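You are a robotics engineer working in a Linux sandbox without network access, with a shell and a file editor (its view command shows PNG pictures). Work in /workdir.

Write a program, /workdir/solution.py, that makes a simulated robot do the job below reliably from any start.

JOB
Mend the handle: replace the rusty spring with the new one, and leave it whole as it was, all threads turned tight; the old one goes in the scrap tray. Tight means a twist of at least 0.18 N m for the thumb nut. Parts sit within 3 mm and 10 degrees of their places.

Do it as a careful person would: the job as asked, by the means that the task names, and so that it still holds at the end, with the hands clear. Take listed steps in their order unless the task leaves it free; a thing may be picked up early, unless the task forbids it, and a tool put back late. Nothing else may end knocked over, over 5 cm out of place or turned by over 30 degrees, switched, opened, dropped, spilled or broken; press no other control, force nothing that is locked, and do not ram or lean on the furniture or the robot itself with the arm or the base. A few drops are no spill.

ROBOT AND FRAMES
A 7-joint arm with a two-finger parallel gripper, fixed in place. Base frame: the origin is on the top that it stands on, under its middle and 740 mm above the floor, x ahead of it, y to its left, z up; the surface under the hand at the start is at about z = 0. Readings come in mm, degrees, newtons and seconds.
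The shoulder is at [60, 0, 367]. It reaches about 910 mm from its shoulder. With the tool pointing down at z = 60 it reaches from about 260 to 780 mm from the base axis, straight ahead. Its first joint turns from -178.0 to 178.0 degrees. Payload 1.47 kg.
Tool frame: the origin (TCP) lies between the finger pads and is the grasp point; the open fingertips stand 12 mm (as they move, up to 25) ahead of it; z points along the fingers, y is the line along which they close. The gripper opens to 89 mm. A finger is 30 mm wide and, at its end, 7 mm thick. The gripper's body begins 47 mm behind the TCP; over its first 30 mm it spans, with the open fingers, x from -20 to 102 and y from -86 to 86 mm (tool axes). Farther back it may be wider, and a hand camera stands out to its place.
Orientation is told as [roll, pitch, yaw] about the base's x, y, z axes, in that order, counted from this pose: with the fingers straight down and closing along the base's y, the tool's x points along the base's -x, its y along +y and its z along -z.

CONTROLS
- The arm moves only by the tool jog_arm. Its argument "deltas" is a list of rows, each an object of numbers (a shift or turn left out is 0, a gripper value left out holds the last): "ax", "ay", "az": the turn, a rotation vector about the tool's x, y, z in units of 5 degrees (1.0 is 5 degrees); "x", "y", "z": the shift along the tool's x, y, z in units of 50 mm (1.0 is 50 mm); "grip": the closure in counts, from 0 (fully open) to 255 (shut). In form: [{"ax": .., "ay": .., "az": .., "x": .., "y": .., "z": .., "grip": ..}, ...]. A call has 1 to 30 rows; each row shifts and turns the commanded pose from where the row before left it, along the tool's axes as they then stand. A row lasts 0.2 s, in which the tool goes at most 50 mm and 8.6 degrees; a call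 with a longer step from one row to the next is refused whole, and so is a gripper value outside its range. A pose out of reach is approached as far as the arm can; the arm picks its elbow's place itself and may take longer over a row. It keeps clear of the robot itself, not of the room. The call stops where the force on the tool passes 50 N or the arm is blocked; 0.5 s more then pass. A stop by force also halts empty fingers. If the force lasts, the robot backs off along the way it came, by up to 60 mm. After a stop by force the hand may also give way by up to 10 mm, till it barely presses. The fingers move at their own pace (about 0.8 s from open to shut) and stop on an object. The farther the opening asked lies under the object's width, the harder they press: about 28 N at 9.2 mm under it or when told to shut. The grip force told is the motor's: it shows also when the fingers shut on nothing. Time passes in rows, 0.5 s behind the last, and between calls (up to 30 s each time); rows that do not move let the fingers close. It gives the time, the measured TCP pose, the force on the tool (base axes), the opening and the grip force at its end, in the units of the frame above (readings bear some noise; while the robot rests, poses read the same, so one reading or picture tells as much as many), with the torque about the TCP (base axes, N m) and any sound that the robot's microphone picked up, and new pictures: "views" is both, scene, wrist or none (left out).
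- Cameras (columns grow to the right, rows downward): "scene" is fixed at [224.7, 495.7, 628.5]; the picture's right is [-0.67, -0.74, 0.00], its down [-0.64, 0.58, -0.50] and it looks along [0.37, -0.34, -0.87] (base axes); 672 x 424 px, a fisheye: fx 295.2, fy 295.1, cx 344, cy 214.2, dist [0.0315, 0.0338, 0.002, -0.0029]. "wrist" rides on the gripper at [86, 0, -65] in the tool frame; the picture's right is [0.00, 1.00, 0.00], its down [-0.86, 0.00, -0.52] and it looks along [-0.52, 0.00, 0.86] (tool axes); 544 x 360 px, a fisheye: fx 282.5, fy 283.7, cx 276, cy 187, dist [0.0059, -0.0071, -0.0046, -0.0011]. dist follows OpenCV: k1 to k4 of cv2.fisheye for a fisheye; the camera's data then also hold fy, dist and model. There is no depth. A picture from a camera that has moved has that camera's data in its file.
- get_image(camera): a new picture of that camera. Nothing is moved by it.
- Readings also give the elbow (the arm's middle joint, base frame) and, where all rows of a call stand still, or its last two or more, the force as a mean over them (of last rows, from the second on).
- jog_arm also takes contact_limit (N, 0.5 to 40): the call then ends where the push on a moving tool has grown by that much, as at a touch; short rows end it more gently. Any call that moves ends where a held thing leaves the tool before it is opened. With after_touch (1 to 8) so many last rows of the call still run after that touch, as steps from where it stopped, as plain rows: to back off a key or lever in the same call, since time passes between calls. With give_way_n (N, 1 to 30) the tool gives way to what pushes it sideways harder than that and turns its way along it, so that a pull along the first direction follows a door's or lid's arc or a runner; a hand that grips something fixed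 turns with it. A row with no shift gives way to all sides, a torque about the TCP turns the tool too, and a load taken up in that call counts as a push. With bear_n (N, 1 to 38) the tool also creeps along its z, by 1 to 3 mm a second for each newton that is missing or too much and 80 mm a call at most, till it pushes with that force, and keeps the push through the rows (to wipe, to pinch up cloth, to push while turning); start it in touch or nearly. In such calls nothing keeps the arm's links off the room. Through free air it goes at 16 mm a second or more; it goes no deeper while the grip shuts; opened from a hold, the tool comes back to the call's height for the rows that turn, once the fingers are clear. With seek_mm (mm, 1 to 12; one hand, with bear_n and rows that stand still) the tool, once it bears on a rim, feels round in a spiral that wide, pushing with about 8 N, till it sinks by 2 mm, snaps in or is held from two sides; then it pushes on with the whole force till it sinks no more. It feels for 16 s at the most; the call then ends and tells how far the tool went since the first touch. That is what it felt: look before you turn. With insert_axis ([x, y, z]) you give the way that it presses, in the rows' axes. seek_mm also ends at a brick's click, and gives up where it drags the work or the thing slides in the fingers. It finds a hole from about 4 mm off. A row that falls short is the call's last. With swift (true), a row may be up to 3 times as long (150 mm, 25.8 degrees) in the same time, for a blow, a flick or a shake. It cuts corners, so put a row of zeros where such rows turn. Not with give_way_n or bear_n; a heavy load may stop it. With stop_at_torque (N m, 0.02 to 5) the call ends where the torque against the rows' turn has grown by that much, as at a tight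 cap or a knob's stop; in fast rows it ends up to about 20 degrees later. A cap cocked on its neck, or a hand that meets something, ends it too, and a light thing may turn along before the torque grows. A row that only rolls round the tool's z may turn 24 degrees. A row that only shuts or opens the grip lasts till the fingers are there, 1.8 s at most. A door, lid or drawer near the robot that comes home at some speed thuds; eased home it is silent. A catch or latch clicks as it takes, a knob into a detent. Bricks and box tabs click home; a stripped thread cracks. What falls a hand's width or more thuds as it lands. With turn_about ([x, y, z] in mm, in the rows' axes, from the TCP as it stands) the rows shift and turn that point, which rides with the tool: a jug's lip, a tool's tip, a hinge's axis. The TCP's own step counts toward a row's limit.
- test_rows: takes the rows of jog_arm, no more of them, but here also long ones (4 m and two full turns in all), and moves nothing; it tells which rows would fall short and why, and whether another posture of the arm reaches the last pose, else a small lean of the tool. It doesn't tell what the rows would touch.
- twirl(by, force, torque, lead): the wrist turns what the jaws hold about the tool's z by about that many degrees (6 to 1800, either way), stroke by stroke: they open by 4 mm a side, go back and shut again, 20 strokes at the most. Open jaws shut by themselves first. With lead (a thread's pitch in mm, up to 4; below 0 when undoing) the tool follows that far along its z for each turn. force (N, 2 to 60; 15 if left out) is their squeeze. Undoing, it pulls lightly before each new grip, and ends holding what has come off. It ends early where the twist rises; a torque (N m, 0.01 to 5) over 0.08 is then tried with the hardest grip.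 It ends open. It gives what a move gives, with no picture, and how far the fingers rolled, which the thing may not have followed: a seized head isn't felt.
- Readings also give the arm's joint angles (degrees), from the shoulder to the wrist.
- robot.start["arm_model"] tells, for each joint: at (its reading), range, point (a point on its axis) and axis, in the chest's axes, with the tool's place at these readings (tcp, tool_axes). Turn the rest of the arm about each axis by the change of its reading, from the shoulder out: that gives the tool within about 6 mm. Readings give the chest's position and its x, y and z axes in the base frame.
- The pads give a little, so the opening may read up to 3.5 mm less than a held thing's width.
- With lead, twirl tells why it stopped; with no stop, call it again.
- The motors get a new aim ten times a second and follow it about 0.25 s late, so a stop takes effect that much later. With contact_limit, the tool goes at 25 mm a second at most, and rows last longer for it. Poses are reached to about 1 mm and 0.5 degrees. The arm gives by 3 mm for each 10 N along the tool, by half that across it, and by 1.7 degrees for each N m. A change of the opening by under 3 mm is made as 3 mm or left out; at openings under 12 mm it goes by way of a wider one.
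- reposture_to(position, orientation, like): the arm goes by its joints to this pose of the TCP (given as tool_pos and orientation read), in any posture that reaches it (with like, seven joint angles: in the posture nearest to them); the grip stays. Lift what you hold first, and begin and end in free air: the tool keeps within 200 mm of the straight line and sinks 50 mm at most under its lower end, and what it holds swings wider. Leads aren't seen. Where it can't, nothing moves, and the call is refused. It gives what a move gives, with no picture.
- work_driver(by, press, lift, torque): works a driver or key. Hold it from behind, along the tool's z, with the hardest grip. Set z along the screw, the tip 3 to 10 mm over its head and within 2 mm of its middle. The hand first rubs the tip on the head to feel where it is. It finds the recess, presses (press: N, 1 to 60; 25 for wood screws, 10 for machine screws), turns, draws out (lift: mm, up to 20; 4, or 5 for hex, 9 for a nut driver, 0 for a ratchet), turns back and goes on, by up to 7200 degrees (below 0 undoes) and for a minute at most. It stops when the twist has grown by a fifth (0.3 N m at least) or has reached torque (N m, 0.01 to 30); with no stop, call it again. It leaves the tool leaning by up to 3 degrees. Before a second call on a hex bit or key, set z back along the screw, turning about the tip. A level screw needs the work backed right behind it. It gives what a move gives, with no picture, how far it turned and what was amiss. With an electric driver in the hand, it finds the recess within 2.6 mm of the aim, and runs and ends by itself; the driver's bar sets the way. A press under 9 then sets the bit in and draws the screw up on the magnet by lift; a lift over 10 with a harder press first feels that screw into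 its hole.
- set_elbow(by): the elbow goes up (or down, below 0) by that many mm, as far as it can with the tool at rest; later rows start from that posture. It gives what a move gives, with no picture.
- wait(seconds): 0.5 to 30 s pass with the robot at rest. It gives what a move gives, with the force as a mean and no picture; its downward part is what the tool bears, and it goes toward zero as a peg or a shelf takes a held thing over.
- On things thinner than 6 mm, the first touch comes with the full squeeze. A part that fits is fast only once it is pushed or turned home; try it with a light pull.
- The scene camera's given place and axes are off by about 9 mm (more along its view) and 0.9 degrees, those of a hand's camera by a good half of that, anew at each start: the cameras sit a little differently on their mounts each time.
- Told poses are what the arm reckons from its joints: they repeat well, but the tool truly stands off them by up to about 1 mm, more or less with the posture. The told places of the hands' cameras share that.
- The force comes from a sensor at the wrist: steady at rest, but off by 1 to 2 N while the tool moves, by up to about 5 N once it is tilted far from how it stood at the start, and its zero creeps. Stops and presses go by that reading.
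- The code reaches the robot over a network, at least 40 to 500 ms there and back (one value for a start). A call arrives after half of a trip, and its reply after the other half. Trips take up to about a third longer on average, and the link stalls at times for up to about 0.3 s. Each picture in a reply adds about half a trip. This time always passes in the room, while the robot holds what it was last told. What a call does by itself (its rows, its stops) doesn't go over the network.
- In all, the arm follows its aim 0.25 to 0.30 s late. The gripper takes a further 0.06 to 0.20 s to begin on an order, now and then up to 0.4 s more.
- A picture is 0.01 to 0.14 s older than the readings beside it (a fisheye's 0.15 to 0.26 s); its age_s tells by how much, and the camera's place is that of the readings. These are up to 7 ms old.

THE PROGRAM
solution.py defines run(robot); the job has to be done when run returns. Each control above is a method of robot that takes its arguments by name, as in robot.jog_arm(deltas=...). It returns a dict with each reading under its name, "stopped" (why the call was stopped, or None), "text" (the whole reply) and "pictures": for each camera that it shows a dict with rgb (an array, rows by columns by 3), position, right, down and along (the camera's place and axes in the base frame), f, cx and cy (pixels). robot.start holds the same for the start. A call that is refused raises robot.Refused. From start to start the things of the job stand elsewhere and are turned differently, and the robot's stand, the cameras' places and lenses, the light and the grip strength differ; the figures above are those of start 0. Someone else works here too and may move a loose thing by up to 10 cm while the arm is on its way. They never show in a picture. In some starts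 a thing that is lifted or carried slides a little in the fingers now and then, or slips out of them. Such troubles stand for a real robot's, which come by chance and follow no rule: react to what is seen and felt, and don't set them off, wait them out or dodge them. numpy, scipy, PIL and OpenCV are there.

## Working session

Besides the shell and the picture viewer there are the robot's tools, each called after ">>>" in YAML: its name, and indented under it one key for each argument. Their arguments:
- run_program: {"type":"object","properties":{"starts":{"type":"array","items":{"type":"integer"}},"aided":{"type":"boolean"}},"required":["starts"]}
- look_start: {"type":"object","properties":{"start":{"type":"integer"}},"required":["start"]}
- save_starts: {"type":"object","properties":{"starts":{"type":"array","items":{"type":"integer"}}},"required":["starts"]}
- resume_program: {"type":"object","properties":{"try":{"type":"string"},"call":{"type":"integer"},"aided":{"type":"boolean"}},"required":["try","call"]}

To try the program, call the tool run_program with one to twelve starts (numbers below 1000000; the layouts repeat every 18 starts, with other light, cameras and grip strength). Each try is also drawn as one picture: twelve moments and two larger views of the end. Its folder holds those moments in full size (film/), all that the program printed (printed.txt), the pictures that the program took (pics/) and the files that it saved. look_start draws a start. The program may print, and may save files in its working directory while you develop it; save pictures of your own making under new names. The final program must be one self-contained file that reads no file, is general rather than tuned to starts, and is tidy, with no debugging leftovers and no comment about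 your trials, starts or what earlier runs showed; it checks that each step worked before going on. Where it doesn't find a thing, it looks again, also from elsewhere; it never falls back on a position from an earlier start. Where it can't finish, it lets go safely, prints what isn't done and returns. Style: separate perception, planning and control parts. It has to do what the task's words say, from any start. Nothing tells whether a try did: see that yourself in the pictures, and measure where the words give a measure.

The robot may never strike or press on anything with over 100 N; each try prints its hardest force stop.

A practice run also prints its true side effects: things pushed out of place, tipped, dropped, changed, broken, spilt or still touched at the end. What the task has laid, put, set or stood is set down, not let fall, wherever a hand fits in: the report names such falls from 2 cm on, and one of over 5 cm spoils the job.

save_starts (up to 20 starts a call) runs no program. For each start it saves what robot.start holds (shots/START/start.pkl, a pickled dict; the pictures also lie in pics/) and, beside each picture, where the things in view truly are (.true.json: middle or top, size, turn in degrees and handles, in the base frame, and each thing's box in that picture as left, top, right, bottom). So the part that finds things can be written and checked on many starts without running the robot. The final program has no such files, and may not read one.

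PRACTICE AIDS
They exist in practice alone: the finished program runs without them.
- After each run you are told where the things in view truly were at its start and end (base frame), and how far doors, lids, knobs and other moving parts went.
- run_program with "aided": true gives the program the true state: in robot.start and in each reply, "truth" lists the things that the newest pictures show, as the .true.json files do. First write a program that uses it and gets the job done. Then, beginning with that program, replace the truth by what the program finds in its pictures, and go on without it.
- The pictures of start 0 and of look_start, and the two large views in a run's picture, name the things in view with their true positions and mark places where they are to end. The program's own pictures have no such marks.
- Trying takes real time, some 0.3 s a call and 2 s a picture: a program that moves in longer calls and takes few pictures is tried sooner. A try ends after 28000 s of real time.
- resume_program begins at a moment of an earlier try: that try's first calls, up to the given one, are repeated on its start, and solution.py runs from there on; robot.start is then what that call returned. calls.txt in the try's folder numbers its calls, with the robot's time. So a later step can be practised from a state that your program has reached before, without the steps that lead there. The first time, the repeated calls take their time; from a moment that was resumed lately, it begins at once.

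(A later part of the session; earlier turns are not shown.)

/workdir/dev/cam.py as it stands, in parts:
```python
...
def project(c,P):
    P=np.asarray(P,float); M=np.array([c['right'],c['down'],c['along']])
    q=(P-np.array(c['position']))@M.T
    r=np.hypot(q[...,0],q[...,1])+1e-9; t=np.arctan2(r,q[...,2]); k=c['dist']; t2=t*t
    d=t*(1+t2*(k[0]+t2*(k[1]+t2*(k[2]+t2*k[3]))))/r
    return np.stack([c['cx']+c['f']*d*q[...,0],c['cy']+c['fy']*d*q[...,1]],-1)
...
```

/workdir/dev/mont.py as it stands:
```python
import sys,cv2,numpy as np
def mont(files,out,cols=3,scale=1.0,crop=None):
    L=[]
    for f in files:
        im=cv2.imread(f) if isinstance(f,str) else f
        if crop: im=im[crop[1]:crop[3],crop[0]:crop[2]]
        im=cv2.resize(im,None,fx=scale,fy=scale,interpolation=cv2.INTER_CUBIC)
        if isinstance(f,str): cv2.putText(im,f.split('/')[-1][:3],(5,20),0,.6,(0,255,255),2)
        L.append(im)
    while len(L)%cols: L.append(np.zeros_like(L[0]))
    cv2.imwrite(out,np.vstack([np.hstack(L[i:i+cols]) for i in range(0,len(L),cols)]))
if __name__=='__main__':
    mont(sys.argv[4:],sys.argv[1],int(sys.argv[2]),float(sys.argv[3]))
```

>>> run_program:
  starts: [0,3,5,6,13,15,17]
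  aided: true

```text
start 0: the program ran to its end; ended at 52 s after 25 calls; force stops 0; side effects: none; picture: runs/011_start0/film.png
truly, at the start (base frame, mm): new spring middle [494.0, 161.0, 8.0], turned -41.0 degrees; latch tongue middle [448.0, 33.0, 87.0], turned -135.0 degrees; bridge plate middle [441.0, 40.0, 92.0], turned -135.0 degrees; thumb nut middle [466.0, 66.0, 102.0], turned -135.0 degrees; thumb nut middle [415.0, 15.0, 102.0], turned -135.0 degrees; handle scrap top [561.0, 210.0, 4.0], turned -132.0 degrees; handle leaflet middle [563.0, -108.0, 133.0], turned -134.0 degrees; scrap tray middle [561.0, 210.0, 12.0], turned -132.0 degrees
truly, at the end (base frame, mm): spring seat middle [441.0, 40.0, 65.0], turned -135.0 degrees; new spring middle [494.0, 161.0, 8.0], turned -41.0 degrees; latch tongue middle [448.0, 33.0, 87.0], turned -135.0 degrees; bridge plate middle [441.0, 40.0, 92.0], turned -135.0 degrees; thumb nut middle [466.0, 66.0, 102.0], turned -135.0 degrees; thumb nut middle [415.0, 15.0, 102.0], turned -135.0 degrees; rusty spring middle [441.0, 40.0, 77.0], turned -135.0 degrees; handle scrap top [561.0, 210.0, 4.0], turned -132.0 degrees; scrap tray middle [561.0, 210.0, 12.0], turned -132.0 degrees; handle leaflet middle [563.0, -108.0, 133.0], turned -134.0 degrees
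None [459. -56. 340.] [0. 0. 0.] err [-0.2  0.2  0.6] [0.0, 0.0, 0.0] [-95.0, -51.3, 66.0, 124.9, 45.7, 84.4, 133.8] None
coarse [459. -56. 340.] [173.  25.   0.] err [-0.8 -0.9 -0.4] [0.1, 24.9, 173.3] [-38.6, -34.2, 29.6, 150.8, 29.3, 37.6, -23.1] None
time_s: 8.7
tool_pos: [458.8, -55.7, 340.0]
orientation: [0.1, 24.9, 173.3]
contact_force: [-0.1, -0.4, -0.2]
wrist_torque: [0.06, -0.02, 0.04]
finger_gap: 88.8
grasp_force: 0.0
joint angles: [-31.9, -32.6, 23.4, 151.2, 23.0, 35.9, -18.3]
elbow: [-28.0, 80.2, 640.0]
out of reach, approached as far as the arm can: row 1
chest position: [-0.0, -0.0, 366.9]
chest axes: [[1.0, 0.0, 0.0], [0.0, 1.0, 0.0], [0.0, 0.0, 1.0]]
None [441.  40. 340.] [185.   0.   0.] err [0.5 0.1 0.7] [0.2, 0.2, -174.9] [-30.5, -20.8, 32.9, 132.0, 11.9, 65.8, -9.4] None
survey [475.  43. 185.] [185.   0.   0.] err [0.6 0.2 0.7] [-0.2, 0.0, -174.9] [-31.8, 4.6, 37.6, 138.6, -4.3, 37.8, 3.9] None
survey [444.  48. 195.] [250.  15.   0.] err [ 0.9  0.2 -0.3] [0.2, 15.3, -109.9] [-26.5, -5.7, 29.3, 148.7, 31.1, 34.0, -92.9] None
survey [430.  51. 188.] [315.   5.   0.] err [0.5 0.4 0. ] [0.3, 4.9, -45.1] [-22.9, -2.6, 29.1, 144.7, 8.1, 40.8, -135.0] None
survey [391.  35. 235.] [185.  25.   0.] err [1.1 0.1 0.1] [0.1, 25.1, -175.0] [-18.3, -37.1, 36.4, 170.8, 48.3, 21.4, -30.8] None
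survey [445.  32. 195.] [120.  15.   0.] err [ 0.7  0.4 -0.5] [-0.2, 15.1, 119.8] [-69.1, -30.9, 83.7, 148.3, 29.5, 34.5, 50.5] None
survey [432.  28. 188.] [55.  5.  0.] err [0.3 0.  0.3] [0.2, 4.8, 55.0] [-81.6, -38.2, 87.0, 141.5, 44.3, 54.1, 97.6] None
survey [413.  37. 130.] [185.  20.   0.] err [ 0.6 -0.3 -0.5] [0.0, 20.2, -175.0] [-131.9, -3.1, 132.3, 167.2, -21.9, -10.2, 18.1] None
spring [464.  91. 140.] [246.   0.   0.] err [ 0.9  0.7 -0.2] [0.2, 0.0, -113.7] [-125.7, -48.1, 119.2, 110.2, -127.7, -54.9, 81.5] None
spring [516. 104. 140.] [291.   0.   0.] err [ 0.7  0.  -0.1] [0.1, 0.0, -68.8] [-137.1, -51.4, 130.4, 92.6, -135.2, -57.7, 47.5] None
spring [437. 139. 140.] [201.   0.   0.] err [ 0.5  0.4 -0.2] [0.2, 0.1, -158.8] [-112.2, -53.5, 110.4, 114.9, -119.2, -59.5, 126.6] None

start 3: the program ran to its end; ended at 45 s after 25 calls; force stops 0; side effects: none; picture: runs/011_start3/film.png
truly, at the start (base frame, mm): spring seat middle [490.0, -283.0, 65.0], turned 180.0 degrees; new spring middle [535.0, -337.0, 8.0], turned 91.0 degrees; latch tongue middle [490.0, -293.0, 87.0], turned 180.0 degrees; bridge plate middle [490.0, -283.0, 92.0], turned -180.0 degrees; thumb nut middle [526.0, -283.0, 102.0], turned -180.0 degrees; thumb nut middle [454.0, -283.0, 102.0], turned -180.0 degrees; handle scrap top [695.0, -248.0, 4.0], turned -177.0 degrees; handle leaflet middle [466.0, -486.0, 133.0], turned 179.0 degrees; scrap tray middle [695.0, -248.0, 12.0], turned -177.0 degrees
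truly, at the end (base frame, mm): spring seat middle [490.0, -283.0, 65.0], turned 180.0 degrees; new spring middle [535.0, -337.0, 8.0], turned 91.0 degrees; latch tongue middle [490.0, -293.0, 87.0], turned 180.0 degrees; bridge plate middle [490.0, -283.0, 92.0], turned -180.0 degrees; thumb nut middle [526.0, -283.0, 102.0], turned -180.0 degrees; thumb nut middle [454.0, -283.0, 102.0], turned -180.0 degrees; rusty spring middle [490.0, -283.0, 77.0], turned 180.0 degrees; handle scrap top [695.0, -248.0, 4.0], turned -177.0 degrees; scrap tray middle [695.0, -248.0, 12.0], turned -177.0 degrees; handle leaflet middle [466.0, -486.0, 133.0], turned 179.0 degrees
None [ 420. -124.  340.] [0. 0. 0.] err [-0.4  0.4 -0.1] [0.0, 0.0, -0.1] [-45.6, -19.3, 24.0, 132.5, 8.5, 65.5, 153.7] None
coarse [ 420. -124.  340.] [164.  25.   0.] err [-0.2  0.4 -0.4] [-0.2, 25.0, 163.6] [-10.8, -35.8, -8.8, 155.5, -6.7, 35.2, 1.9] None
time_s: 8.0
tool_pos: [420.3, -124.0, 339.7]
orientation: [-0.2, 25.0, 163.4]
contact_force: [0.4, 0.2, -0.2]
wrist_torque: [-0.02, 0.05, -0.04]
finger_gap: 88.8
grasp_force: 0.2
joint angles: [-10.9, -35.8, -8.8, 155.5, -6.7, 35.2, 2.1]
elbow: [-67.9, 16.3, 634.9]
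out of reach, approached as far as the arm can: row 1
chest position: [-0.0, -0.0, 367.1]
chest axes: [[1.0, 0.0, 0.0], [0.0, 1.0, 0.0], [0.0, 0.0, 1.0]]
None [ 490. -283.  340.] [150.   0.   0.] err [-0.2 -0.3  0.3] [0.1, -0.2, 150.1] [-15.4, 8.7, -19.2, 104.6, 2.9, 67.3, -5.7] None
survey [ 519. -300.  185.] [150.   0.   0.] err [-0.2 -0.3 -0.3] [0.1, -0.1, 150.1] [-17.9, 25.9, -16.8, 108.4, 9.7, 47.2, -9.8] None
survey [ 497. -278.  195.] [215.  15.   0.] err [0.1 0.1 0.2] [-0.2, 14.7, -145.0] [-36.1, 16.9, -0.6, 120.3, 22.2, 40.4, -88.4] None
survey [ 487. -268.  188.] [280.   5.   0.] err [-0.1 -0.1  0.7] [0.0, 5.0, -80.0] [-37.8, 19.3, 4.6, 115.7, 2.8, 48.4, -135.3] None
survey [ 446. -258.  235.] [150.  25.   0.] err [0.4 0.2 1. ] [0.1, 25.1, 150.1] [-35.7, -4.1, 2.7, 149.0, 8.4, 10.1, -11.1] None
survey [ 489. -292.  195.] [85. 15.  0.] err [-0.2  0.4 -0.1] [0.2, 15.1, 85.1] [-36.5, 16.3, 6.5, 121.7, -25.5, 38.5, 84.2] None
survey [ 476. -288.  188.] [20.  5.  0.] err [-0.  -0.2  0.3] [-0.3, 5.3, 20.0] [-32.7, 19.3, -0.5, 115.8, -5.7, 48.0, 130.8] None
survey [ 465. -269.  130.] [150.  20.   0.] err [-0.6 -0.9  0.5] [0.1, 19.9, 150.3] [-57.0, 19.5, 17.0, 139.6, -36.7, 2.7, 24.2] None
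spring [ 486. -279.  140.] [130.   0.   0.] err [ 0.4 -0.5  0.2] [0.0, 0.2, 129.7] [-58.8, 26.3, 26.3, 119.0, -18.5, 38.4, 30.0] None
spring [ 474. -331.  140.] [175.   0.   0.] err [ 0.4 -0.2  1. ] [0.3, -0.1, 175.1] [-69.8, 31.7, 33.3, 113.1, -25.8, 42.5, -16.1] None
spring [ 541. -276.  140.] [85.  0.  0.] err [-0.4 -0.4  0.2] [0.1, 0.1, 85.0] [-44.9, 31.6, 16.4, 107.9, -12.9, 42.3, 73.7] None

start 5: the program ran to its end; ended at 40 s after 25 calls; force stops 0; side effects: none; picture: runs/011_start5/film.png
truly, at the start (base frame, mm): new spring middle [295.0, 84.0, 8.0], turned -152.0 degrees; latch tongue middle [306.0, -38.0, 87.0], turned -135.0 degrees; bridge plate middle [299.0, -30.0, 92.0], turned -135.0 degrees; thumb nut middle [325.0, -5.0, 102.0], turned -135.0 degrees; thumb nut middle [274.0, -56.0, 102.0], turned -135.0 degrees; handle scrap top [419.0, 139.0, 4.0], turned -132.0 degrees; handle leaflet middle [476.0, -160.0, 133.0], turned -134.0 degrees; scrap tray middle [419.0, 139.0, 12.0], turned -132.0 degrees
truly, at the end (base frame, mm): spring seat middle [299.0, -30.0, 65.0], turned -135.0 degrees; new spring middle [295.0, 84.0, 8.0], turned -152.0 degrees; latch tongue middle [306.0, -38.0, 87.0], turned -135.0 degrees; bridge plate middle [299.0, -30.0, 92.0], turned -135.0 degrees; thumb nut middle [325.0, -5.0, 102.0], turned -135.0 degrees; rusty spring middle [299.0, -30.0, 77.0], turned -135.0 degrees; handle scrap top [419.0, 139.0, 4.0], turned -132.0 degrees; scrap tray middle [419.0, 139.0, 12.0], turned -132.0 degrees; handle leaflet middle [476.0, -160.0, 133.0], turned -134.0 degrees
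 [109.  15.   0.] err [-37.6  14.3  26.9] [-0.2, 18.7, -151.7] [24.3, -115.7, -67.6, 181.1, -65.9, 96.7, -2.6] None
time_s: 24.9
tool_pos: [264.3, -24.0, 221.9]
orientation: [-0.2, 18.7, -151.7]
contact_force: [0.1, -0.2, -0.3]
wrist_torque: [0.05, 0.02, 0.03]
finger_gap: 88.8
grasp_force: 0.1
joint angles: [24.3, -115.7, -67.6, 181.1, -65.9, 96.7, -2.6]
elbow: [-167.9, -157.0, 257.9]
out of reach, approached as far as the arm can: row 1 (row 1: joint 2, 4 at its end (1 is at the shoulder); short by 2.0 mm and 4.0 degrees)
joints allow a turn about the tool's z of: [170.0, -170.0]
chest position: [0.1, -0.1, 367.2]
chest axes: [[1.0, 0.0, 0.0], [0.0, 1.0, 0.0], [0.0, 0.0, 1.0]]
survey [288. -40. 188.] [44.  5.  0.] err [-20.7  14.8  33.8] [-0.3, 17.8, -158.7] [27.5, -115.7, -66.5, 181.1, -67.9, 97.5, 6.7] None
time_s: 26.8
tool_pos: [267.6, -25.7, 221.6]
orientation: [-0.3, 17.8, -158.7]
contact_force: [-0.1, -0.2, -0.3]
wrist_torque: [0.05, 0.0, 0.03]
finger_gap: 88.8
grasp_force: 0.0
joint angles: [27.5, -115.7, -66.5, 181.1, -67.9, 97.5, 6.7]
elbow: [-160.0, -169.1, 259.2]
out of reach, approached as far as the arm can: row 2 (row 2: joint 2, 4 at its end (1 is at the shoulder); short by 3.0 mm and 7.0 degrees)
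joints allow a turn about the tool's z of: [160.0, -180.0]
chest position: [0.1, -0.1, 367.2]
chest axes: [[1.0, 0.0, 0.0], [0.0, 1.0, 0.0], [0.0, 0.0, 1.0]]
survey [271. -27. 130.] [174.  20.   0.] err [-1.9  1.8 90. ] [-0.3, 17.8, -159.6] [27.4, -115.5, -67.3, 181.4, -69.0, 97.3, 7.7] None
time_s: 28.5
tool_pos: [268.7, -25.3, 219.5]
orientation: [-0.3, 17.8, -159.6]
contact_force: [0.0, -0.3, -0.3]
wrist_torque: [0.06, 0.0, 0.03]
finger_gap: 88.8
grasp_force: 0.0
joint angles: [27.4, -115.5, -67.3, 181.4, -69.0, 97.3, 7.7]
elbow: [-160.0, -169.1, 259.2]
out of reach, approached as far as the arm can: row 1 (row 1: joint 2, 4 at its end (1 is at the shoulder); short by 21.0 mm and 6.0 degrees)
joints allow a turn about the tool's z of: [160.0, -180.0]
chest position: [0.1, -0.1, 367.2]
chest axes: [[1.0, 0.0, 0.0], [0.0, 1.0, 0.0], [0.0, 0.0, 1.0]]
spring [298.   8. 140.] [272.   0.   0.] err [-0.5  0.1 -0.5] [-0.2, 0.4, -87.8] [66.5, -87.1, -84.2, 167.8, -83.3, 88.2, -37.9] None
spring [340.  42. 140.] [317.   0.   0.] err [-0.6  0.1 -0.1] [-0.2, 0.4, -42.7] [84.1, -87.3, -85.5, 158.8, -84.3, 89.1, -74.3] None
spring [253.  39. 140.] [227.   0.   0.] err [-0.5 -0.9  0.5] [-0.3, -0.1, -133.1] [63.5, -85.8, -81.2, 176.1, -80.6, 86.5, 12.7] None

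start 6: the program ran to its end; ended at 59 s after 25 calls; force stops 0; side effects: none; picture: runs/011_start6/film.png
truly, at the start (base frame, mm): spring seat middle [510.0, 183.0, 65.0], turned 0.0 degrees; new spring middle [484.0, 215.0, 16.0], turned -13.0 degrees; latch tongue middle [510.0, 193.0, 87.0], turned 0.0 degrees; bridge plate middle [510.0, 183.0, 92.0], turned 0.0 degrees; thumb nut middle [474.0, 183.0, 102.0], turned 0.0 degrees; thumb nut middle [546.0, 183.0, 102.0], turned 0.0 degrees; rusty spring middle [510.0, 183.0, 77.0], turned 0.0 degrees; handle scrap top [305.0, 148.0, 4.0], turned 3.0 degrees; scrap tray middle [305.0, 148.0, 12.0], turned 3.0 degrees; handle leaflet middle [516.0, 433.0, 133.0], turned -1.0 degrees
truly, at the end (base frame, mm): spring seat middle [510.0, 183.0, 65.0], turned 0.0 degrees; new spring middle [484.0, 215.0, 16.0], turned -13.0 degrees; latch tongue middle [510.0, 193.0, 87.0], turned 0.0 degrees; bridge plate middle [510.0, 183.0, 92.0], turned 0.0 degrees; thumb nut middle [474.0, 183.0, 102.0], turned 0.0 degrees; thumb nut middle [546.0, 183.0, 102.0], turned 0.0 degrees; rusty spring middle [510.0, 183.0, 77.0], turned 0.0 degrees; handle scrap top [305.0, 148.0, 4.0], turned 3.0 degrees; scrap tray middle [305.0, 148.0, 12.0], turned 3.0 degrees; handle leaflet middle [516.0, 433.0, 133.0], turned -1.0 degrees
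None [348. 246. 340.] [360.   0.   0.] err [-0.5 -0.3 -0.2] [0.0, -0.1, 0.1] [40.9, -18.1, -0.4, 133.2, -0.2, 64.9, -139.5] None
coarse [348. 246. 340.] [215.  25.   0.] err [-0.2  0.2  0.1] [-0.3, 25.3, -144.9] [17.2, -39.2, 24.0, 155.3, 22.1, 37.5, -10.4] None
time_s: 9.5
tool_pos: [347.9, 245.7, 339.6]
orientation: [-0.2, 25.2, -144.7]
contact_force: [0.3, -0.4, -0.2]
wrist_torque: [0.07, 0.03, 0.03]
finger_gap: 88.8
grasp_force: 0.1
joint angles: [24.3, -37.6, 17.1, 155.7, 14.5, 36.0, -5.0]
elbow: [-73.0, -42.9, 629.9]
out of reach, approached as far as the arm can: row 1
chest position: [0.0, 0.1, 367.1]
chest axes: [[1.0, 0.0, 0.0], [0.0, 1.0, 0.0], [0.0, 0.0, 1.0]]
None [510. 183. 340.] [200.   0.   0.] err [ 0.1 -1.  -0.2] [-0.1, -0.1, -160.6] [8.7, 2.7, 13.5, 111.7, -0.6, 65.7, 3.1] None
survey [542. 194. 185.] [200.   0.   0.] err [-0.2 -0.7 -0.1] [-0.1, 0.0, -160.5] [10.3, 20.5, 12.3, 115.9, -6.0, 44.2, 6.6] None
survey [511. 192. 195.] [265.  15.   0.] err [-0.  -0.4 -0.2] [-0.1, 14.9, -95.4] [-10.3, 13.2, 29.7, 128.8, 12.8, 34.3, -76.5] None
survey [497. 191. 188.] [330.   5.   0.] err [-0.2 -0.3 -0.2] [-0.3, 4.9, -30.3] [-10.7, 17.6, 34.0, 122.5, -8.3, 46.4, -121.4] None
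survey [462. 166. 235.] [200.  25.   0.] err [-0.2 -0.5 -0.1] [0.2, 24.7, -160.4] [-17.1, -12.1, 44.1, 153.7, 24.3, 11.4, -14.2] None
survey [516. 177. 195.] [135.  15.   0.] err [-0.1 -1.  -0.4] [0.2, 14.8, 134.7] [-90.5, -28.1, 114.6, 127.4, 18.6, 37.2, 58.7] None
survey [505. 169. 188.] [70.  5.  0.] err [-0.3 -0.3  0.1] [-0.2, 5.3, 69.6] [-93.7, -36.6, 110.5, 120.5, 37.4, 55.1, 106.0] None
survey [483. 173. 130.] [200.  20.   0.] err [-0.6 -0.2 -0. ] [0.3, 19.8, -160.1] [-141.4, -14.9, 169.3, 146.8, 26.4, -1.2, -17.6] None
spring [526. 152. 140.] [304.   0.   0.] err [-0.1 -0.3 -0.3] [-0.2, 0.0, -56.1] [-132.5, -24.2, 150.2, 123.1, 19.6, 37.4, -119.8] None
spring [544. 203. 140.] [349.   0.   0.] err [-0.2 -0.4 -0.4] [-0.4, 0.1, -11.1] [-134.5, -28.5, 156.2, 114.9, 16.9, 40.2, -157.7] None
spring [472. 155. 140.] [259.   0.   0.] err [-0.5 -0.9  0.2] [-0.1, 0.0, -101.4] [-114.2, -19.3, 135.9, 134.2, 24.3, 34.1, -75.7] None

start 13: the program ran to its end; ended at 53 s after 25 calls; force stops 0; side effects: none; picture: runs/011_start13/film.png
truly, at the start (base frame, mm): spring seat middle [183.0, 340.0, 65.0], turned -90.0 degrees; new spring middle [119.0, 275.0, 8.0], turned 72.0 degrees; latch tongue middle [193.0, 340.0, 87.0], turned -90.0 degrees; bridge plate middle [183.0, 340.0, 92.0], turned -90.0 degrees; thumb nut middle [183.0, 376.0, 102.0], turned -90.0 degrees; thumb nut middle [183.0, 304.0, 102.0], turned -90.0 degrees; rusty spring middle [183.0, 340.0, 77.0], turned -90.0 degrees; handle scrap top [148.0, 545.0, 4.0], turned -87.0 degrees; scrap tray middle [148.0, 545.0, 12.0], turned -87.0 degrees
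truly, at the end (base frame, mm): spring seat middle [183.0, 340.0, 65.0], turned -90.0 degrees; new spring middle [119.0, 275.0, 8.0], turned 72.0 degrees; latch tongue middle [193.0, 340.0, 87.0], turned -90.0 degrees; bridge plate middle [183.0, 340.0, 92.0], turned -90.0 degrees; thumb nut middle [183.0, 376.0, 102.0], turned -90.0 degrees; thumb nut middle [183.0, 304.0, 102.0], turned -90.0 degrees; rusty spring middle [183.0, 340.0, 77.0], turned -90.0 degrees; handle scrap top [148.0, 545.0, 4.0], turned -87.0 degrees; handle leaflet middle [422.0, 353.0, 133.0], turned -107.0 degrees; blue lock lever middle [190.0, -92.0, 23.0], turned -90.0 degrees; scrap tray middle [148.0, 545.0, 12.0], turned -87.0 degrees; red lock lever middle [251.0, -92.0, 23.0], turned -90.0 degrees; black lock lever middle [191.0, -192.0, 23.0], turned -90.0 degrees; purple lock lever middle [252.0, -192.0, 23.0], turned -90.0 degrees
None [ -5. 390. 340.] [360.   0.   0.] err [ 0.1 -0.7  0. ] [0.1, 0.0, 0.1] [89.0, -15.1, 9.7, 130.3, 2.8, 64.6, -83.0] None
coarse [ -5. 390. 340.] [271.  25.   0.] err [ 0.4  0.1 -0.1] [-0.1, 24.9, -89.1] [74.8, -34.8, 25.8, 152.4, 18.6, 35.9, -4.1] None
time_s: 6.8
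tool_pos: [-5.0, 389.8, 340.0]
orientation: [0.0, 24.9, -89.0]
contact_force: [0.1, 0.4, 0.5]
wrist_torque: [-0.07, 0.0, 0.0]
finger_gap: 88.8
grasp_force: 0.1
joint angles: [82.3, -33.3, 18.5, 152.7, 11.0, 34.8, 1.4]
elbow: [27.1, -116.1, 638.9]
out of reach, approached as far as the arm can: row 1
chest position: [-0.1, 0.1, 367.0]
chest axes: [[1.0, 0.0, 0.0], [0.0, 1.0, 0.0], [0.0, 0.0, 1.0]]
None [183. 340. 340.] [242.   0.   0.] err [-0.2 -1.2  0.1] [-0.1, 0.0, -118.3] [63.4, -21.8, 5.9, 136.2, 2.5, 65.4, 6.2] None
survey [199. 370. 185.] [242.   0.   0.] err [-0.3 -0.7 -0.1] [0.0, 0.0, -118.3] [61.4, -0.1, 8.1, 143.5, 0.1, 36.7, 7.6] None
survey [178. 347. 195.] [307.  15.   0.] err [-0.5 -0.1 -0.5] [0.1, 15.2, -53.3] [69.8, -10.0, -2.7, 154.8, 25.9, 29.8, -81.4] None
survey [168. 337. 188.] [372.   5.   0.] err [-0.6  0.2 -0.3] [0.1, 5.0, 11.3] [71.8, -6.1, -1.5, 149.1, 6.6, 39.7, -126.1] None
survey [159. 296. 235.] [242.  25.   0.] err [-0.4 -1.  -0.9] [-0.2, 25.1, -118.7] [56.1, -43.1, 29.2, 176.4, 31.3, 21.2, -6.1] None
survey [192. 339. 195.] [177.  15.   0.] err [-0.7 -0.1  0.1] [0.1, 14.9, 176.4] [6.5, -23.8, 72.1, 152.0, 14.1, 34.2, 69.5] None
survey [189. 326. 188.] [112.   5.   0.] err [-0.8 -0.4 -0.4] [0.0, 4.8, 111.5] [-6.6, -27.1, 78.5, 147.3, 32.5, 47.3, 114.0] None
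survey [169. 315. 130.] [242.  20.   0.] err [-0.8  0.1 -0.2] [-0.2, 20.2, -118.3] [18.3, 2.3, 38.2, 158.0, -101.9, -0.6, 96.6] None
spring [193. 257. 140.] [347.   0.   0.] err [-0.6  0.  -0.4] [0.2, 0.1, -13.6] [-45.2, 47.2, 96.5, 159.8, -66.8, 52.2, -57.2] None
spring [171. 307. 140.] [392.   0.   0.] err [-1.1  0.2 -1.1] [0.0, 0.2, 31.6] [-27.6, 51.2, 90.6, 152.1, -68.7, 56.6, -93.3] None
spring [151. 223. 140.] [302.   0.   0.] err [-1.1  0.3 -0.5] [0.1, 0.0, -58.6] [-48.6, 70.5, 98.5, 167.9, -77.7, 72.7, -2.6] None

start 15: the program ran to its end; ended at 46 s after 25 calls; force stops 0; side effects: none; picture: runs/011_start15/film.png
truly, at the start (base frame, mm): spring seat middle [370.0, 40.0, 65.0], turned -135.0 degrees; new spring middle [461.0, 60.0, 12.0], turned -46.0 degrees; latch tongue middle [377.0, 33.0, 87.0], turned -135.0 degrees; bridge plate middle [370.0, 40.0, 92.0], turned -135.0 degrees; thumb nut middle [395.0, 66.0, 102.0], turned -135.0 degrees; thumb nut middle [344.0, 15.0, 102.0], turned -135.0 degrees; handle scrap top [490.0, 210.0, 4.0], turned -132.0 degrees; handle leaflet middle [542.0, -185.0, 133.0], turned -139.0 degrees; scrap tray middle [490.0, 210.0, 12.0], turned -132.0 degrees
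truly, at the end (base frame, mm): spring seat middle [370.0, 40.0, 65.0], turned -135.0 degrees; new spring middle [461.0, 60.0, 12.0], turned -46.0 degrees; latch tongue middle [377.0, 33.0, 87.0], turned -135.0 degrees; bridge plate middle [370.0, 40.0, 92.0], turned -135.0 degrees; thumb nut middle [395.0, 66.0, 102.0], turned -135.0 degrees; thumb nut middle [344.0, 15.0, 102.0], turned -135.0 degrees; rusty spring middle [370.0, 40.0, 77.0], turned -135.0 degrees; handle scrap top [490.0, 210.0, 4.0], turned -132.0 degrees; scrap tray middle [490.0, 210.0, 12.0], turned -132.0 degrees; handle leaflet middle [542.0, -185.0, 133.0], turned -139.0 degrees
None [460.  48. 343.] [360.   0.   0.] err [0.1 0.1 0. ] [0.0, 0.0, -0.1] [89.1, -43.9, -65.3, 125.4, -39.8, 79.6, -139.7] None
coarse [460.  48. 343.] [186.  25.   0.] err [-0.1  0.3 -0.5] [0.1, 25.0, -173.9] [31.1, -32.9, -23.6, 151.0, -23.2, 36.3, 18.1] None
time_s: 8.4
tool_pos: [459.9, 47.5, 343.0]
orientation: [0.0, 25.0, -174.1]
contact_force: [-0.2, -0.2, -0.3]
wrist_torque: [0.03, -0.06, 0.0]
finger_gap: 88.9
grasp_force: 0.1
joint angles: [20.9, -31.3, -13.8, 151.4, -13.8, 34.7, 11.1]
elbow: [-36.9, -50.2, 643.9]
out of reach, approached as far as the arm can: row 1
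chest position: [-0.0, 0.0, 367.1]
chest axes: [[1.0, 0.0, 0.0], [0.0, 1.0, 0.0], [0.0, 0.0, 1.0]]
None [370.  40. 340.] [186.   0.   0.] err [0.2 0.6 0. ] [0.0, 0.1, -173.8] [22.7, -32.7, -13.0, 143.8, -7.5, 68.4, 8.3] None
survey [404.  44. 185.] [186.   0.   0.] err [ 0.7 -0.3 -0.4] [-0.1, -0.2, -173.9] [23.7, -8.7, -16.9, 152.7, -4.2, 36.0, 4.2] None
survey [373.  48. 195.] [251.  15.   0.] err [-0.3 -0.2 -0.3] [0.3, 14.8, -108.5] [38.4, -24.6, -40.4, 163.5, -3.4, 30.7, -68.7] None
survey [359.  50. 188.] [316.   5.   0.] err [ 0.4  0.1 -0.7] [-0.2, 5.0, -43.7] [50.3, -21.2, -45.6, 157.8, -16.9, 42.0, -116.1] None
survey [320.  35. 235.] [186.  25.   0.] err [ 0.2  0.7 -0. ] [-0.1, 25.0, -173.8] [41.6, -81.7, -52.4, 181.1, -69.0, 61.4, 41.7] None
survey [375.  33. 195.] [121.  15.   0.] err [0.6 0.3 0. ] [0.1, 15.0, 121.2] [66.8, -30.9, -56.1, 158.4, -55.4, 50.7, 113.4] None
survey [362.  28. 188.] [56.  5.  0.] err [0.3 0.5 0.3] [0.1, 4.9, 56.3] [61.4, -26.4, -57.0, 156.2, -35.1, 48.3, 157.6] None
survey [342.  37. 130.] [186.  20.   0.] err [-0.5  0.4  0.1] [-0.1, 20.2, -173.8] [63.2, -26.9, -80.5, 169.7, -103.9, 18.0, 74.8] None
spring [387.  44. 140.] [192.   0.   0.] err [ 0.2  0.1 -0.7] [-0.2, 0.0, -167.6] [89.2, -29.4, -89.2, 153.9, -51.2, 38.7, 31.9] None
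spring [428.   9. 140.] [237.   0.   0.] err [ 0.1  0.3 -0.2] [-0.1, 0.1, -122.7] [93.7, -40.8, -96.6, 145.0, -60.0, 48.4, -13.3] None
spring [410.  93. 140.] [147.   0.   0.] err [-0.2  0.2  0.1] [-0.1, 0.0, 147.2] [109.6, -19.4, -99.6, 149.3, -36.9, 32.8, 74.6] None

start 17: the program ran to its end; ended at 48 s after 25 calls; force stops 0; side effects: none; picture: runs/011_start17/film.png
truly, at the start (base frame, mm): spring seat middle [547.0, 217.0, 65.0], turned -135.0 degrees; new spring middle [650.0, 269.0, 12.0], turned -143.0 degrees; latch tongue middle [554.0, 210.0, 87.0], turned -135.0 degrees; bridge plate middle [547.0, 217.0, 92.0], turned -135.0 degrees; thumb nut middle [572.0, 242.0, 102.0], turned -135.0 degrees; thumb nut middle [521.0, 192.0, 102.0], turned -135.0 degrees; handle scrap top [667.0, 387.0, 4.0], turned -132.0 degrees
truly, at the end (base frame, mm): spring seat middle [547.0, 217.0, 65.0], turned -135.0 degrees; new spring middle [650.0, 269.0, 12.0], turned -143.0 degrees; latch tongue middle [554.0, 210.0, 87.0], turned -135.0 degrees; bridge plate middle [547.0, 217.0, 92.0], turned -135.0 degrees; thumb nut middle [572.0, 242.0, 102.0], turned -135.0 degrees; thumb nut middle [521.0, 192.0, 102.0], turned -135.0 degrees; rusty spring middle [547.0, 217.0, 77.0], turned -135.0 degrees; handle scrap top [667.0, 387.0, 4.0], turned -132.0 degrees; scrap tray middle [667.0, 387.0, 12.0], turned -132.0 degrees; handle leaflet middle [698.0, -44.0, 133.0], turned -135.0 degrees
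None [371. 384. 378.] [360.   0.   0.] err [-0.1  0.  -0.1] [0.0, 0.0, 0.0] [44.0, 3.2, 7.2, 104.8, -0.4, 72.1, -128.7] None
coarse [371. 384. 378.] [226.  25.   0.] err [0.2 0.1 0.5] [-0.2, 25.1, -134.0] [34.6, -14.0, 16.2, 131.7, 3.3, 36.8, 2.9] None
time_s: 7.2
tool_pos: [370.9, 383.9, 378.5]
orientation: [-0.2, 25.1, -133.8]
contact_force: [0.1, 0.1, 0.8]
wrist_torque: [-0.05, 0.04, -0.01]
finger_gap: 88.8
grasp_force: 0.1
joint angles: [34.6, -14.0, 16.1, 131.8, 3.3, 36.8, 2.7]
elbow: [33.2, -1.1, 664.2]
out of reach, approached as far as the arm can: row 1
chest position: [-0.2, -0.1, 367.0]
chest axes: [[1.0, 0.0, 0.0], [0.0, 1.0, 0.0], [0.0, 0.0, 1.0]]
None [547. 217. 340.] [202.   0.   0.] err [-0.3 -0.4  1.6] [0.3, -0.2, -158.6] [20.4, 11.7, 4.1, 100.1, -1.2, 68.4, 3.4] None
survey [579. 230. 185.] [202.   0.   0.] err [-0.1 -1.9  1.4] [0.3, -0.2, -158.6] [22.5, 27.8, 1.5, 103.7, -1.3, 48.8, 3.2] None
survey [548. 226. 195.] [267.  15.   0.] err [-0.7 -1.8  0.4] [0.0, 14.9, -93.5] [0.4, 20.1, 21.4, 118.4, 10.6, 37.2, -74.4] None
survey [534. 224. 188.] [332.   5.   0.] err [-0.6 -1.2  0.3] [-0.3, 4.9, -28.8] [-1.2, 24.7, 27.4, 111.2, -9.5, 50.1, -120.6] None
survey [500. 198. 235.] [202.  25.   0.] err [-0.8 -0.4  0.2] [0.2, 25.4, -158.4] [2.4, -1.1, 21.7, 145.9, -5.1, 9.9, 7.4] None
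survey [553. 211. 195.] [137.  15.   0.] err [-0.2 -0.9  0.7] [0.2, 15.2, 136.1] [12.9, 20.4, 15.4, 115.8, -29.4, 43.5, 92.4] None
survey [542. 203. 188.] [72.  5.  0.] err [-0.7 -1.7  0.4] [0.0, 5.4, 71.2] [16.0, 22.6, 8.8, 111.0, -9.4, 50.8, 139.2] None
survey [520. 206. 130.] [202.  20.   0.] err [-0.4 -1.   0.5] [0.0, 20.1, -158.6] [-1.6, 22.1, 19.5, 134.5, -49.8, 6.7, 42.6] None
spring [582. 235. 140.] [207.   0.   0.] err [-1.2 -1.3  0.2] [0.1, 0.1, -153.4] [-5.9, 39.0, 34.5, 102.5, -29.1, 47.5, 16.2] None
spring [631. 211. 140.] [252.   0.   0.] err [ 0.3 -1.7  0.6] [0.0, -0.2, -108.2] [-11.6, 48.2, 41.0, 90.8, -36.7, 55.3, -30.2] None
spring [592. 288. 140.] [162.   0.   0.] err [-0.4 -2.1 -0.6] [0.1, 0.1, 161.5] [7.8, 41.9, 25.2, 93.5, -22.1, 49.6, 60.3] None
```

```bash
cd /workdir/dev; python3 - <<'E'
from cam import *
from mont import mont
out=[]
for s in (6,15,17,3,13):
    L=pickle.load(open(f'../runs/011_start{s}/log.pkl','rb'))
    S=[t for t in L[-1]['truth'] if t['name']=='new spring'][0]; print(s,S)
    for l in L[1:4]+L[5:7]+L[8:]:
        c=l['pictures']['wrist']; x,y=project(c,S['centre']).astype(int)
        im=cv2.copyMakeBorder(c['rgb'],60,60,60,60,0)[y+20:y+100,x+20:x+100]
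        if im.shape[:2]!=(80,80): im=np.zeros((80,80,3),np.uint8)
        out.append(im[:,:,::-1].copy())
mont(out,'../pics/m1.png',8,3)
E
```

```text
6 {'name': 'new spring', 'centre': [484.0, 215.0, 16.0], 'size': [24.0, 24.0, 16.0], 'yaw': -13.0, 'tilt': 0, 'foot_top_z': [8.0, 24.0]}
15 {'name': 'new spring', 'centre': [461.0, 60.0, 12.0], 'size': [24.0, 24.0, 16.0], 'yaw': -46.0, 'tilt': 24, 'foot_top_z': [0.0, 24.0]}
17 {'name': 'new spring', 'centre': [650.0, 269.0, 12.0], 'size': [24.0, 24.0, 16.0], 'yaw': -143.0, 'tilt': 24, 'foot_top_z': [-1.0, 25.0]}
3 {'name': 'new spring', 'centre': [535.0, -337.0, 8.0], 'size': [24.0, 24.0, 16.0], 'yaw': 91.0, 'tilt': 0, 'foot_top_z': [0.0, 16.0]}
13 {'name': 'new spring', 'centre': [119.0, 275.0, 8.0], 'size': [24.0, 24.0, 16.0], 'yaw': 72.0, 'tilt': 0, 'foot_top_z': [0.0, 16.0]}
```

View /workdir/pics/m1.png

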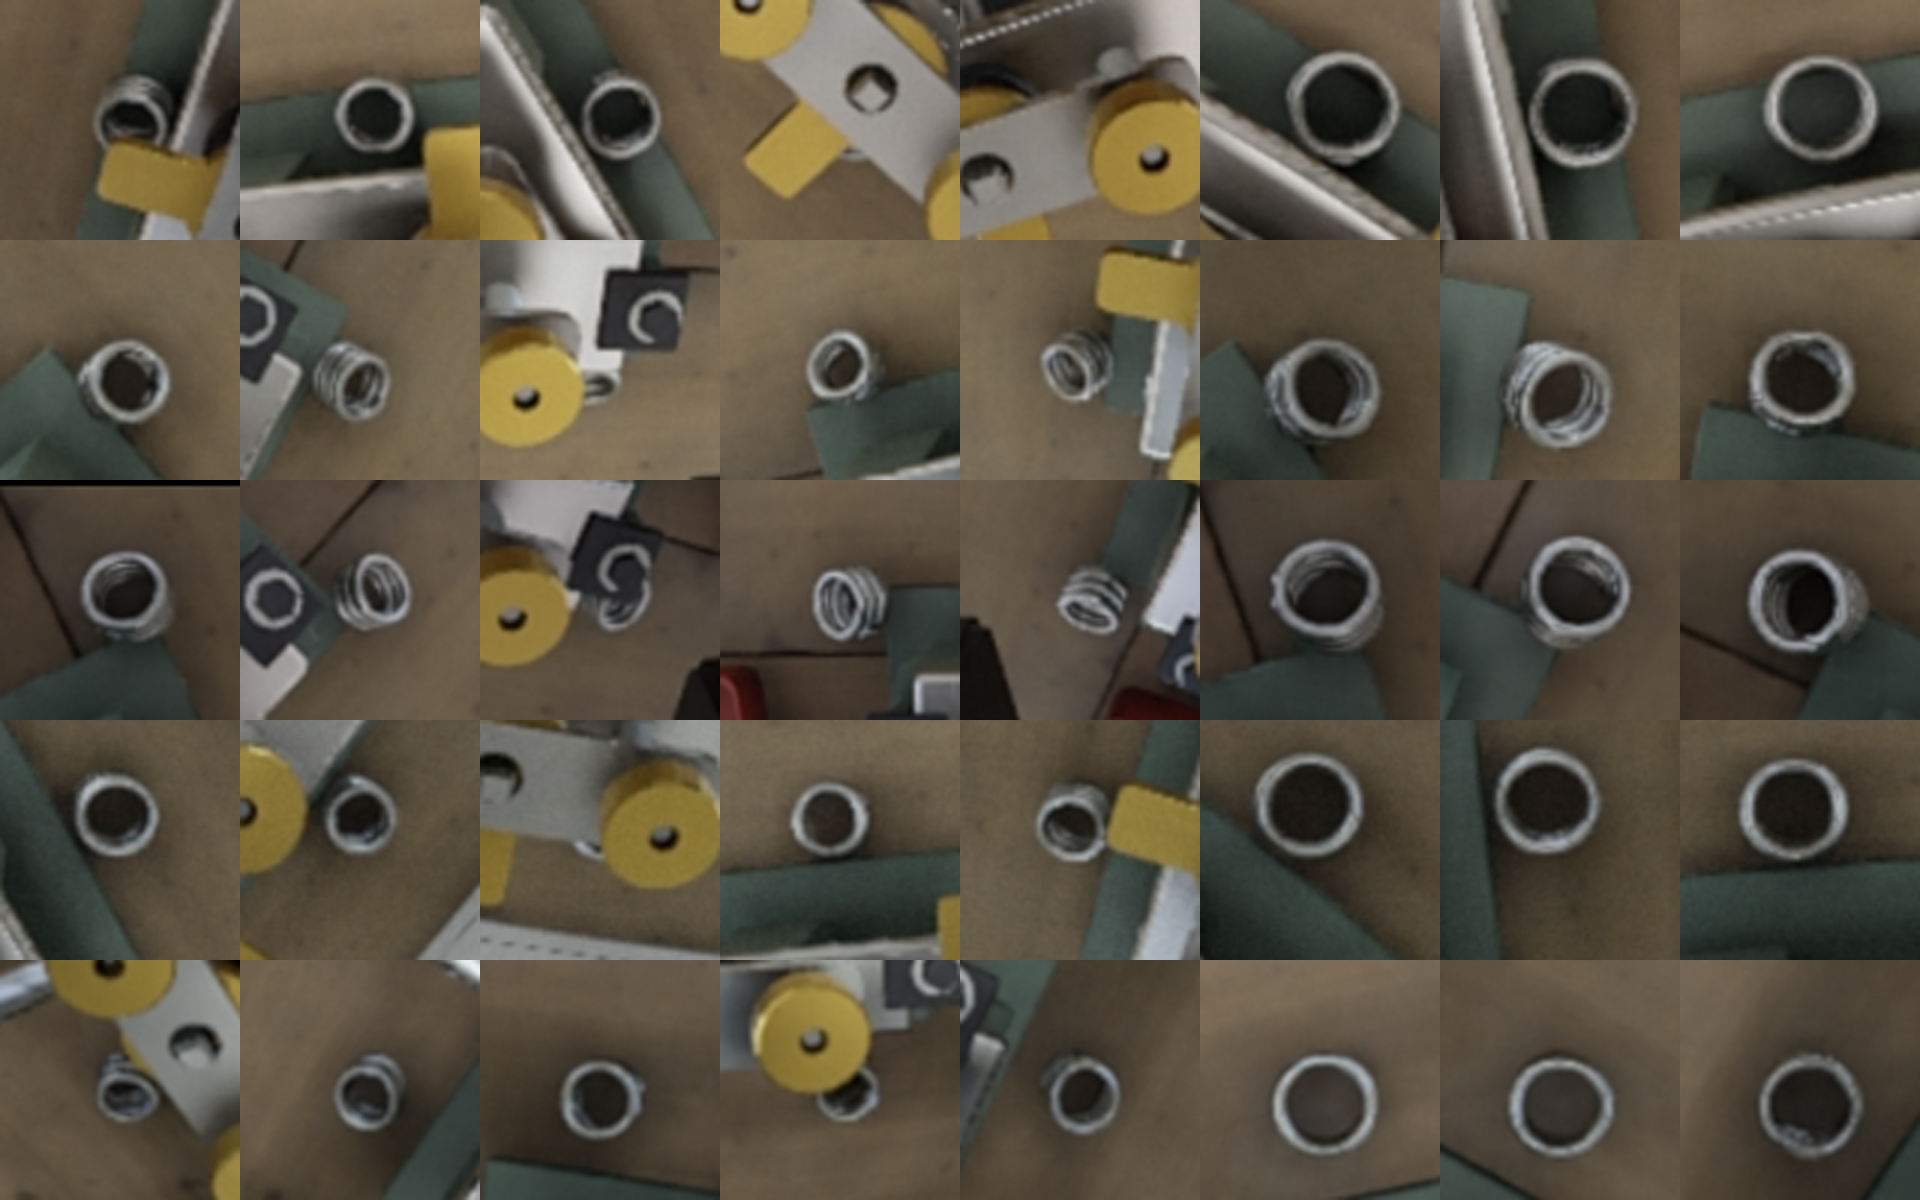

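>>> save_starts:
  starts: [18,21,24,33,35,36,42,51,53,1005]

```text
shots/18: start.pkl, pics/000_scene.true.json, pics/000_wrist.true.json
shots/21: start.pkl, pics/000_scene.true.json, pics/000_wrist.true.json
shots/24: start.pkl, pics/000_scene.true.json, pics/000_wrist.true.json
shots/33: start.pkl, pics/000_scene.true.json, pics/000_wrist.true.json
shots/35: start.pkl, pics/000_scene.true.json, pics/000_wrist.true.json
shots/36: start.pkl, pics/000_scene.true.json, pics/000_wrist.true.json
shots/42: start.pkl, pics/000_scene.true.json, pics/000_wrist.true.json
shots/51: start.pkl, pics/000_scene.true.json, pics/000_wrist.true.json
shots/53: start.pkl, pics/000_scene.true.json, pics/000_wrist.true.json
shots/1005: start.pkl, pics/000_scene.true.json, pics/000_wrist.true.json
```

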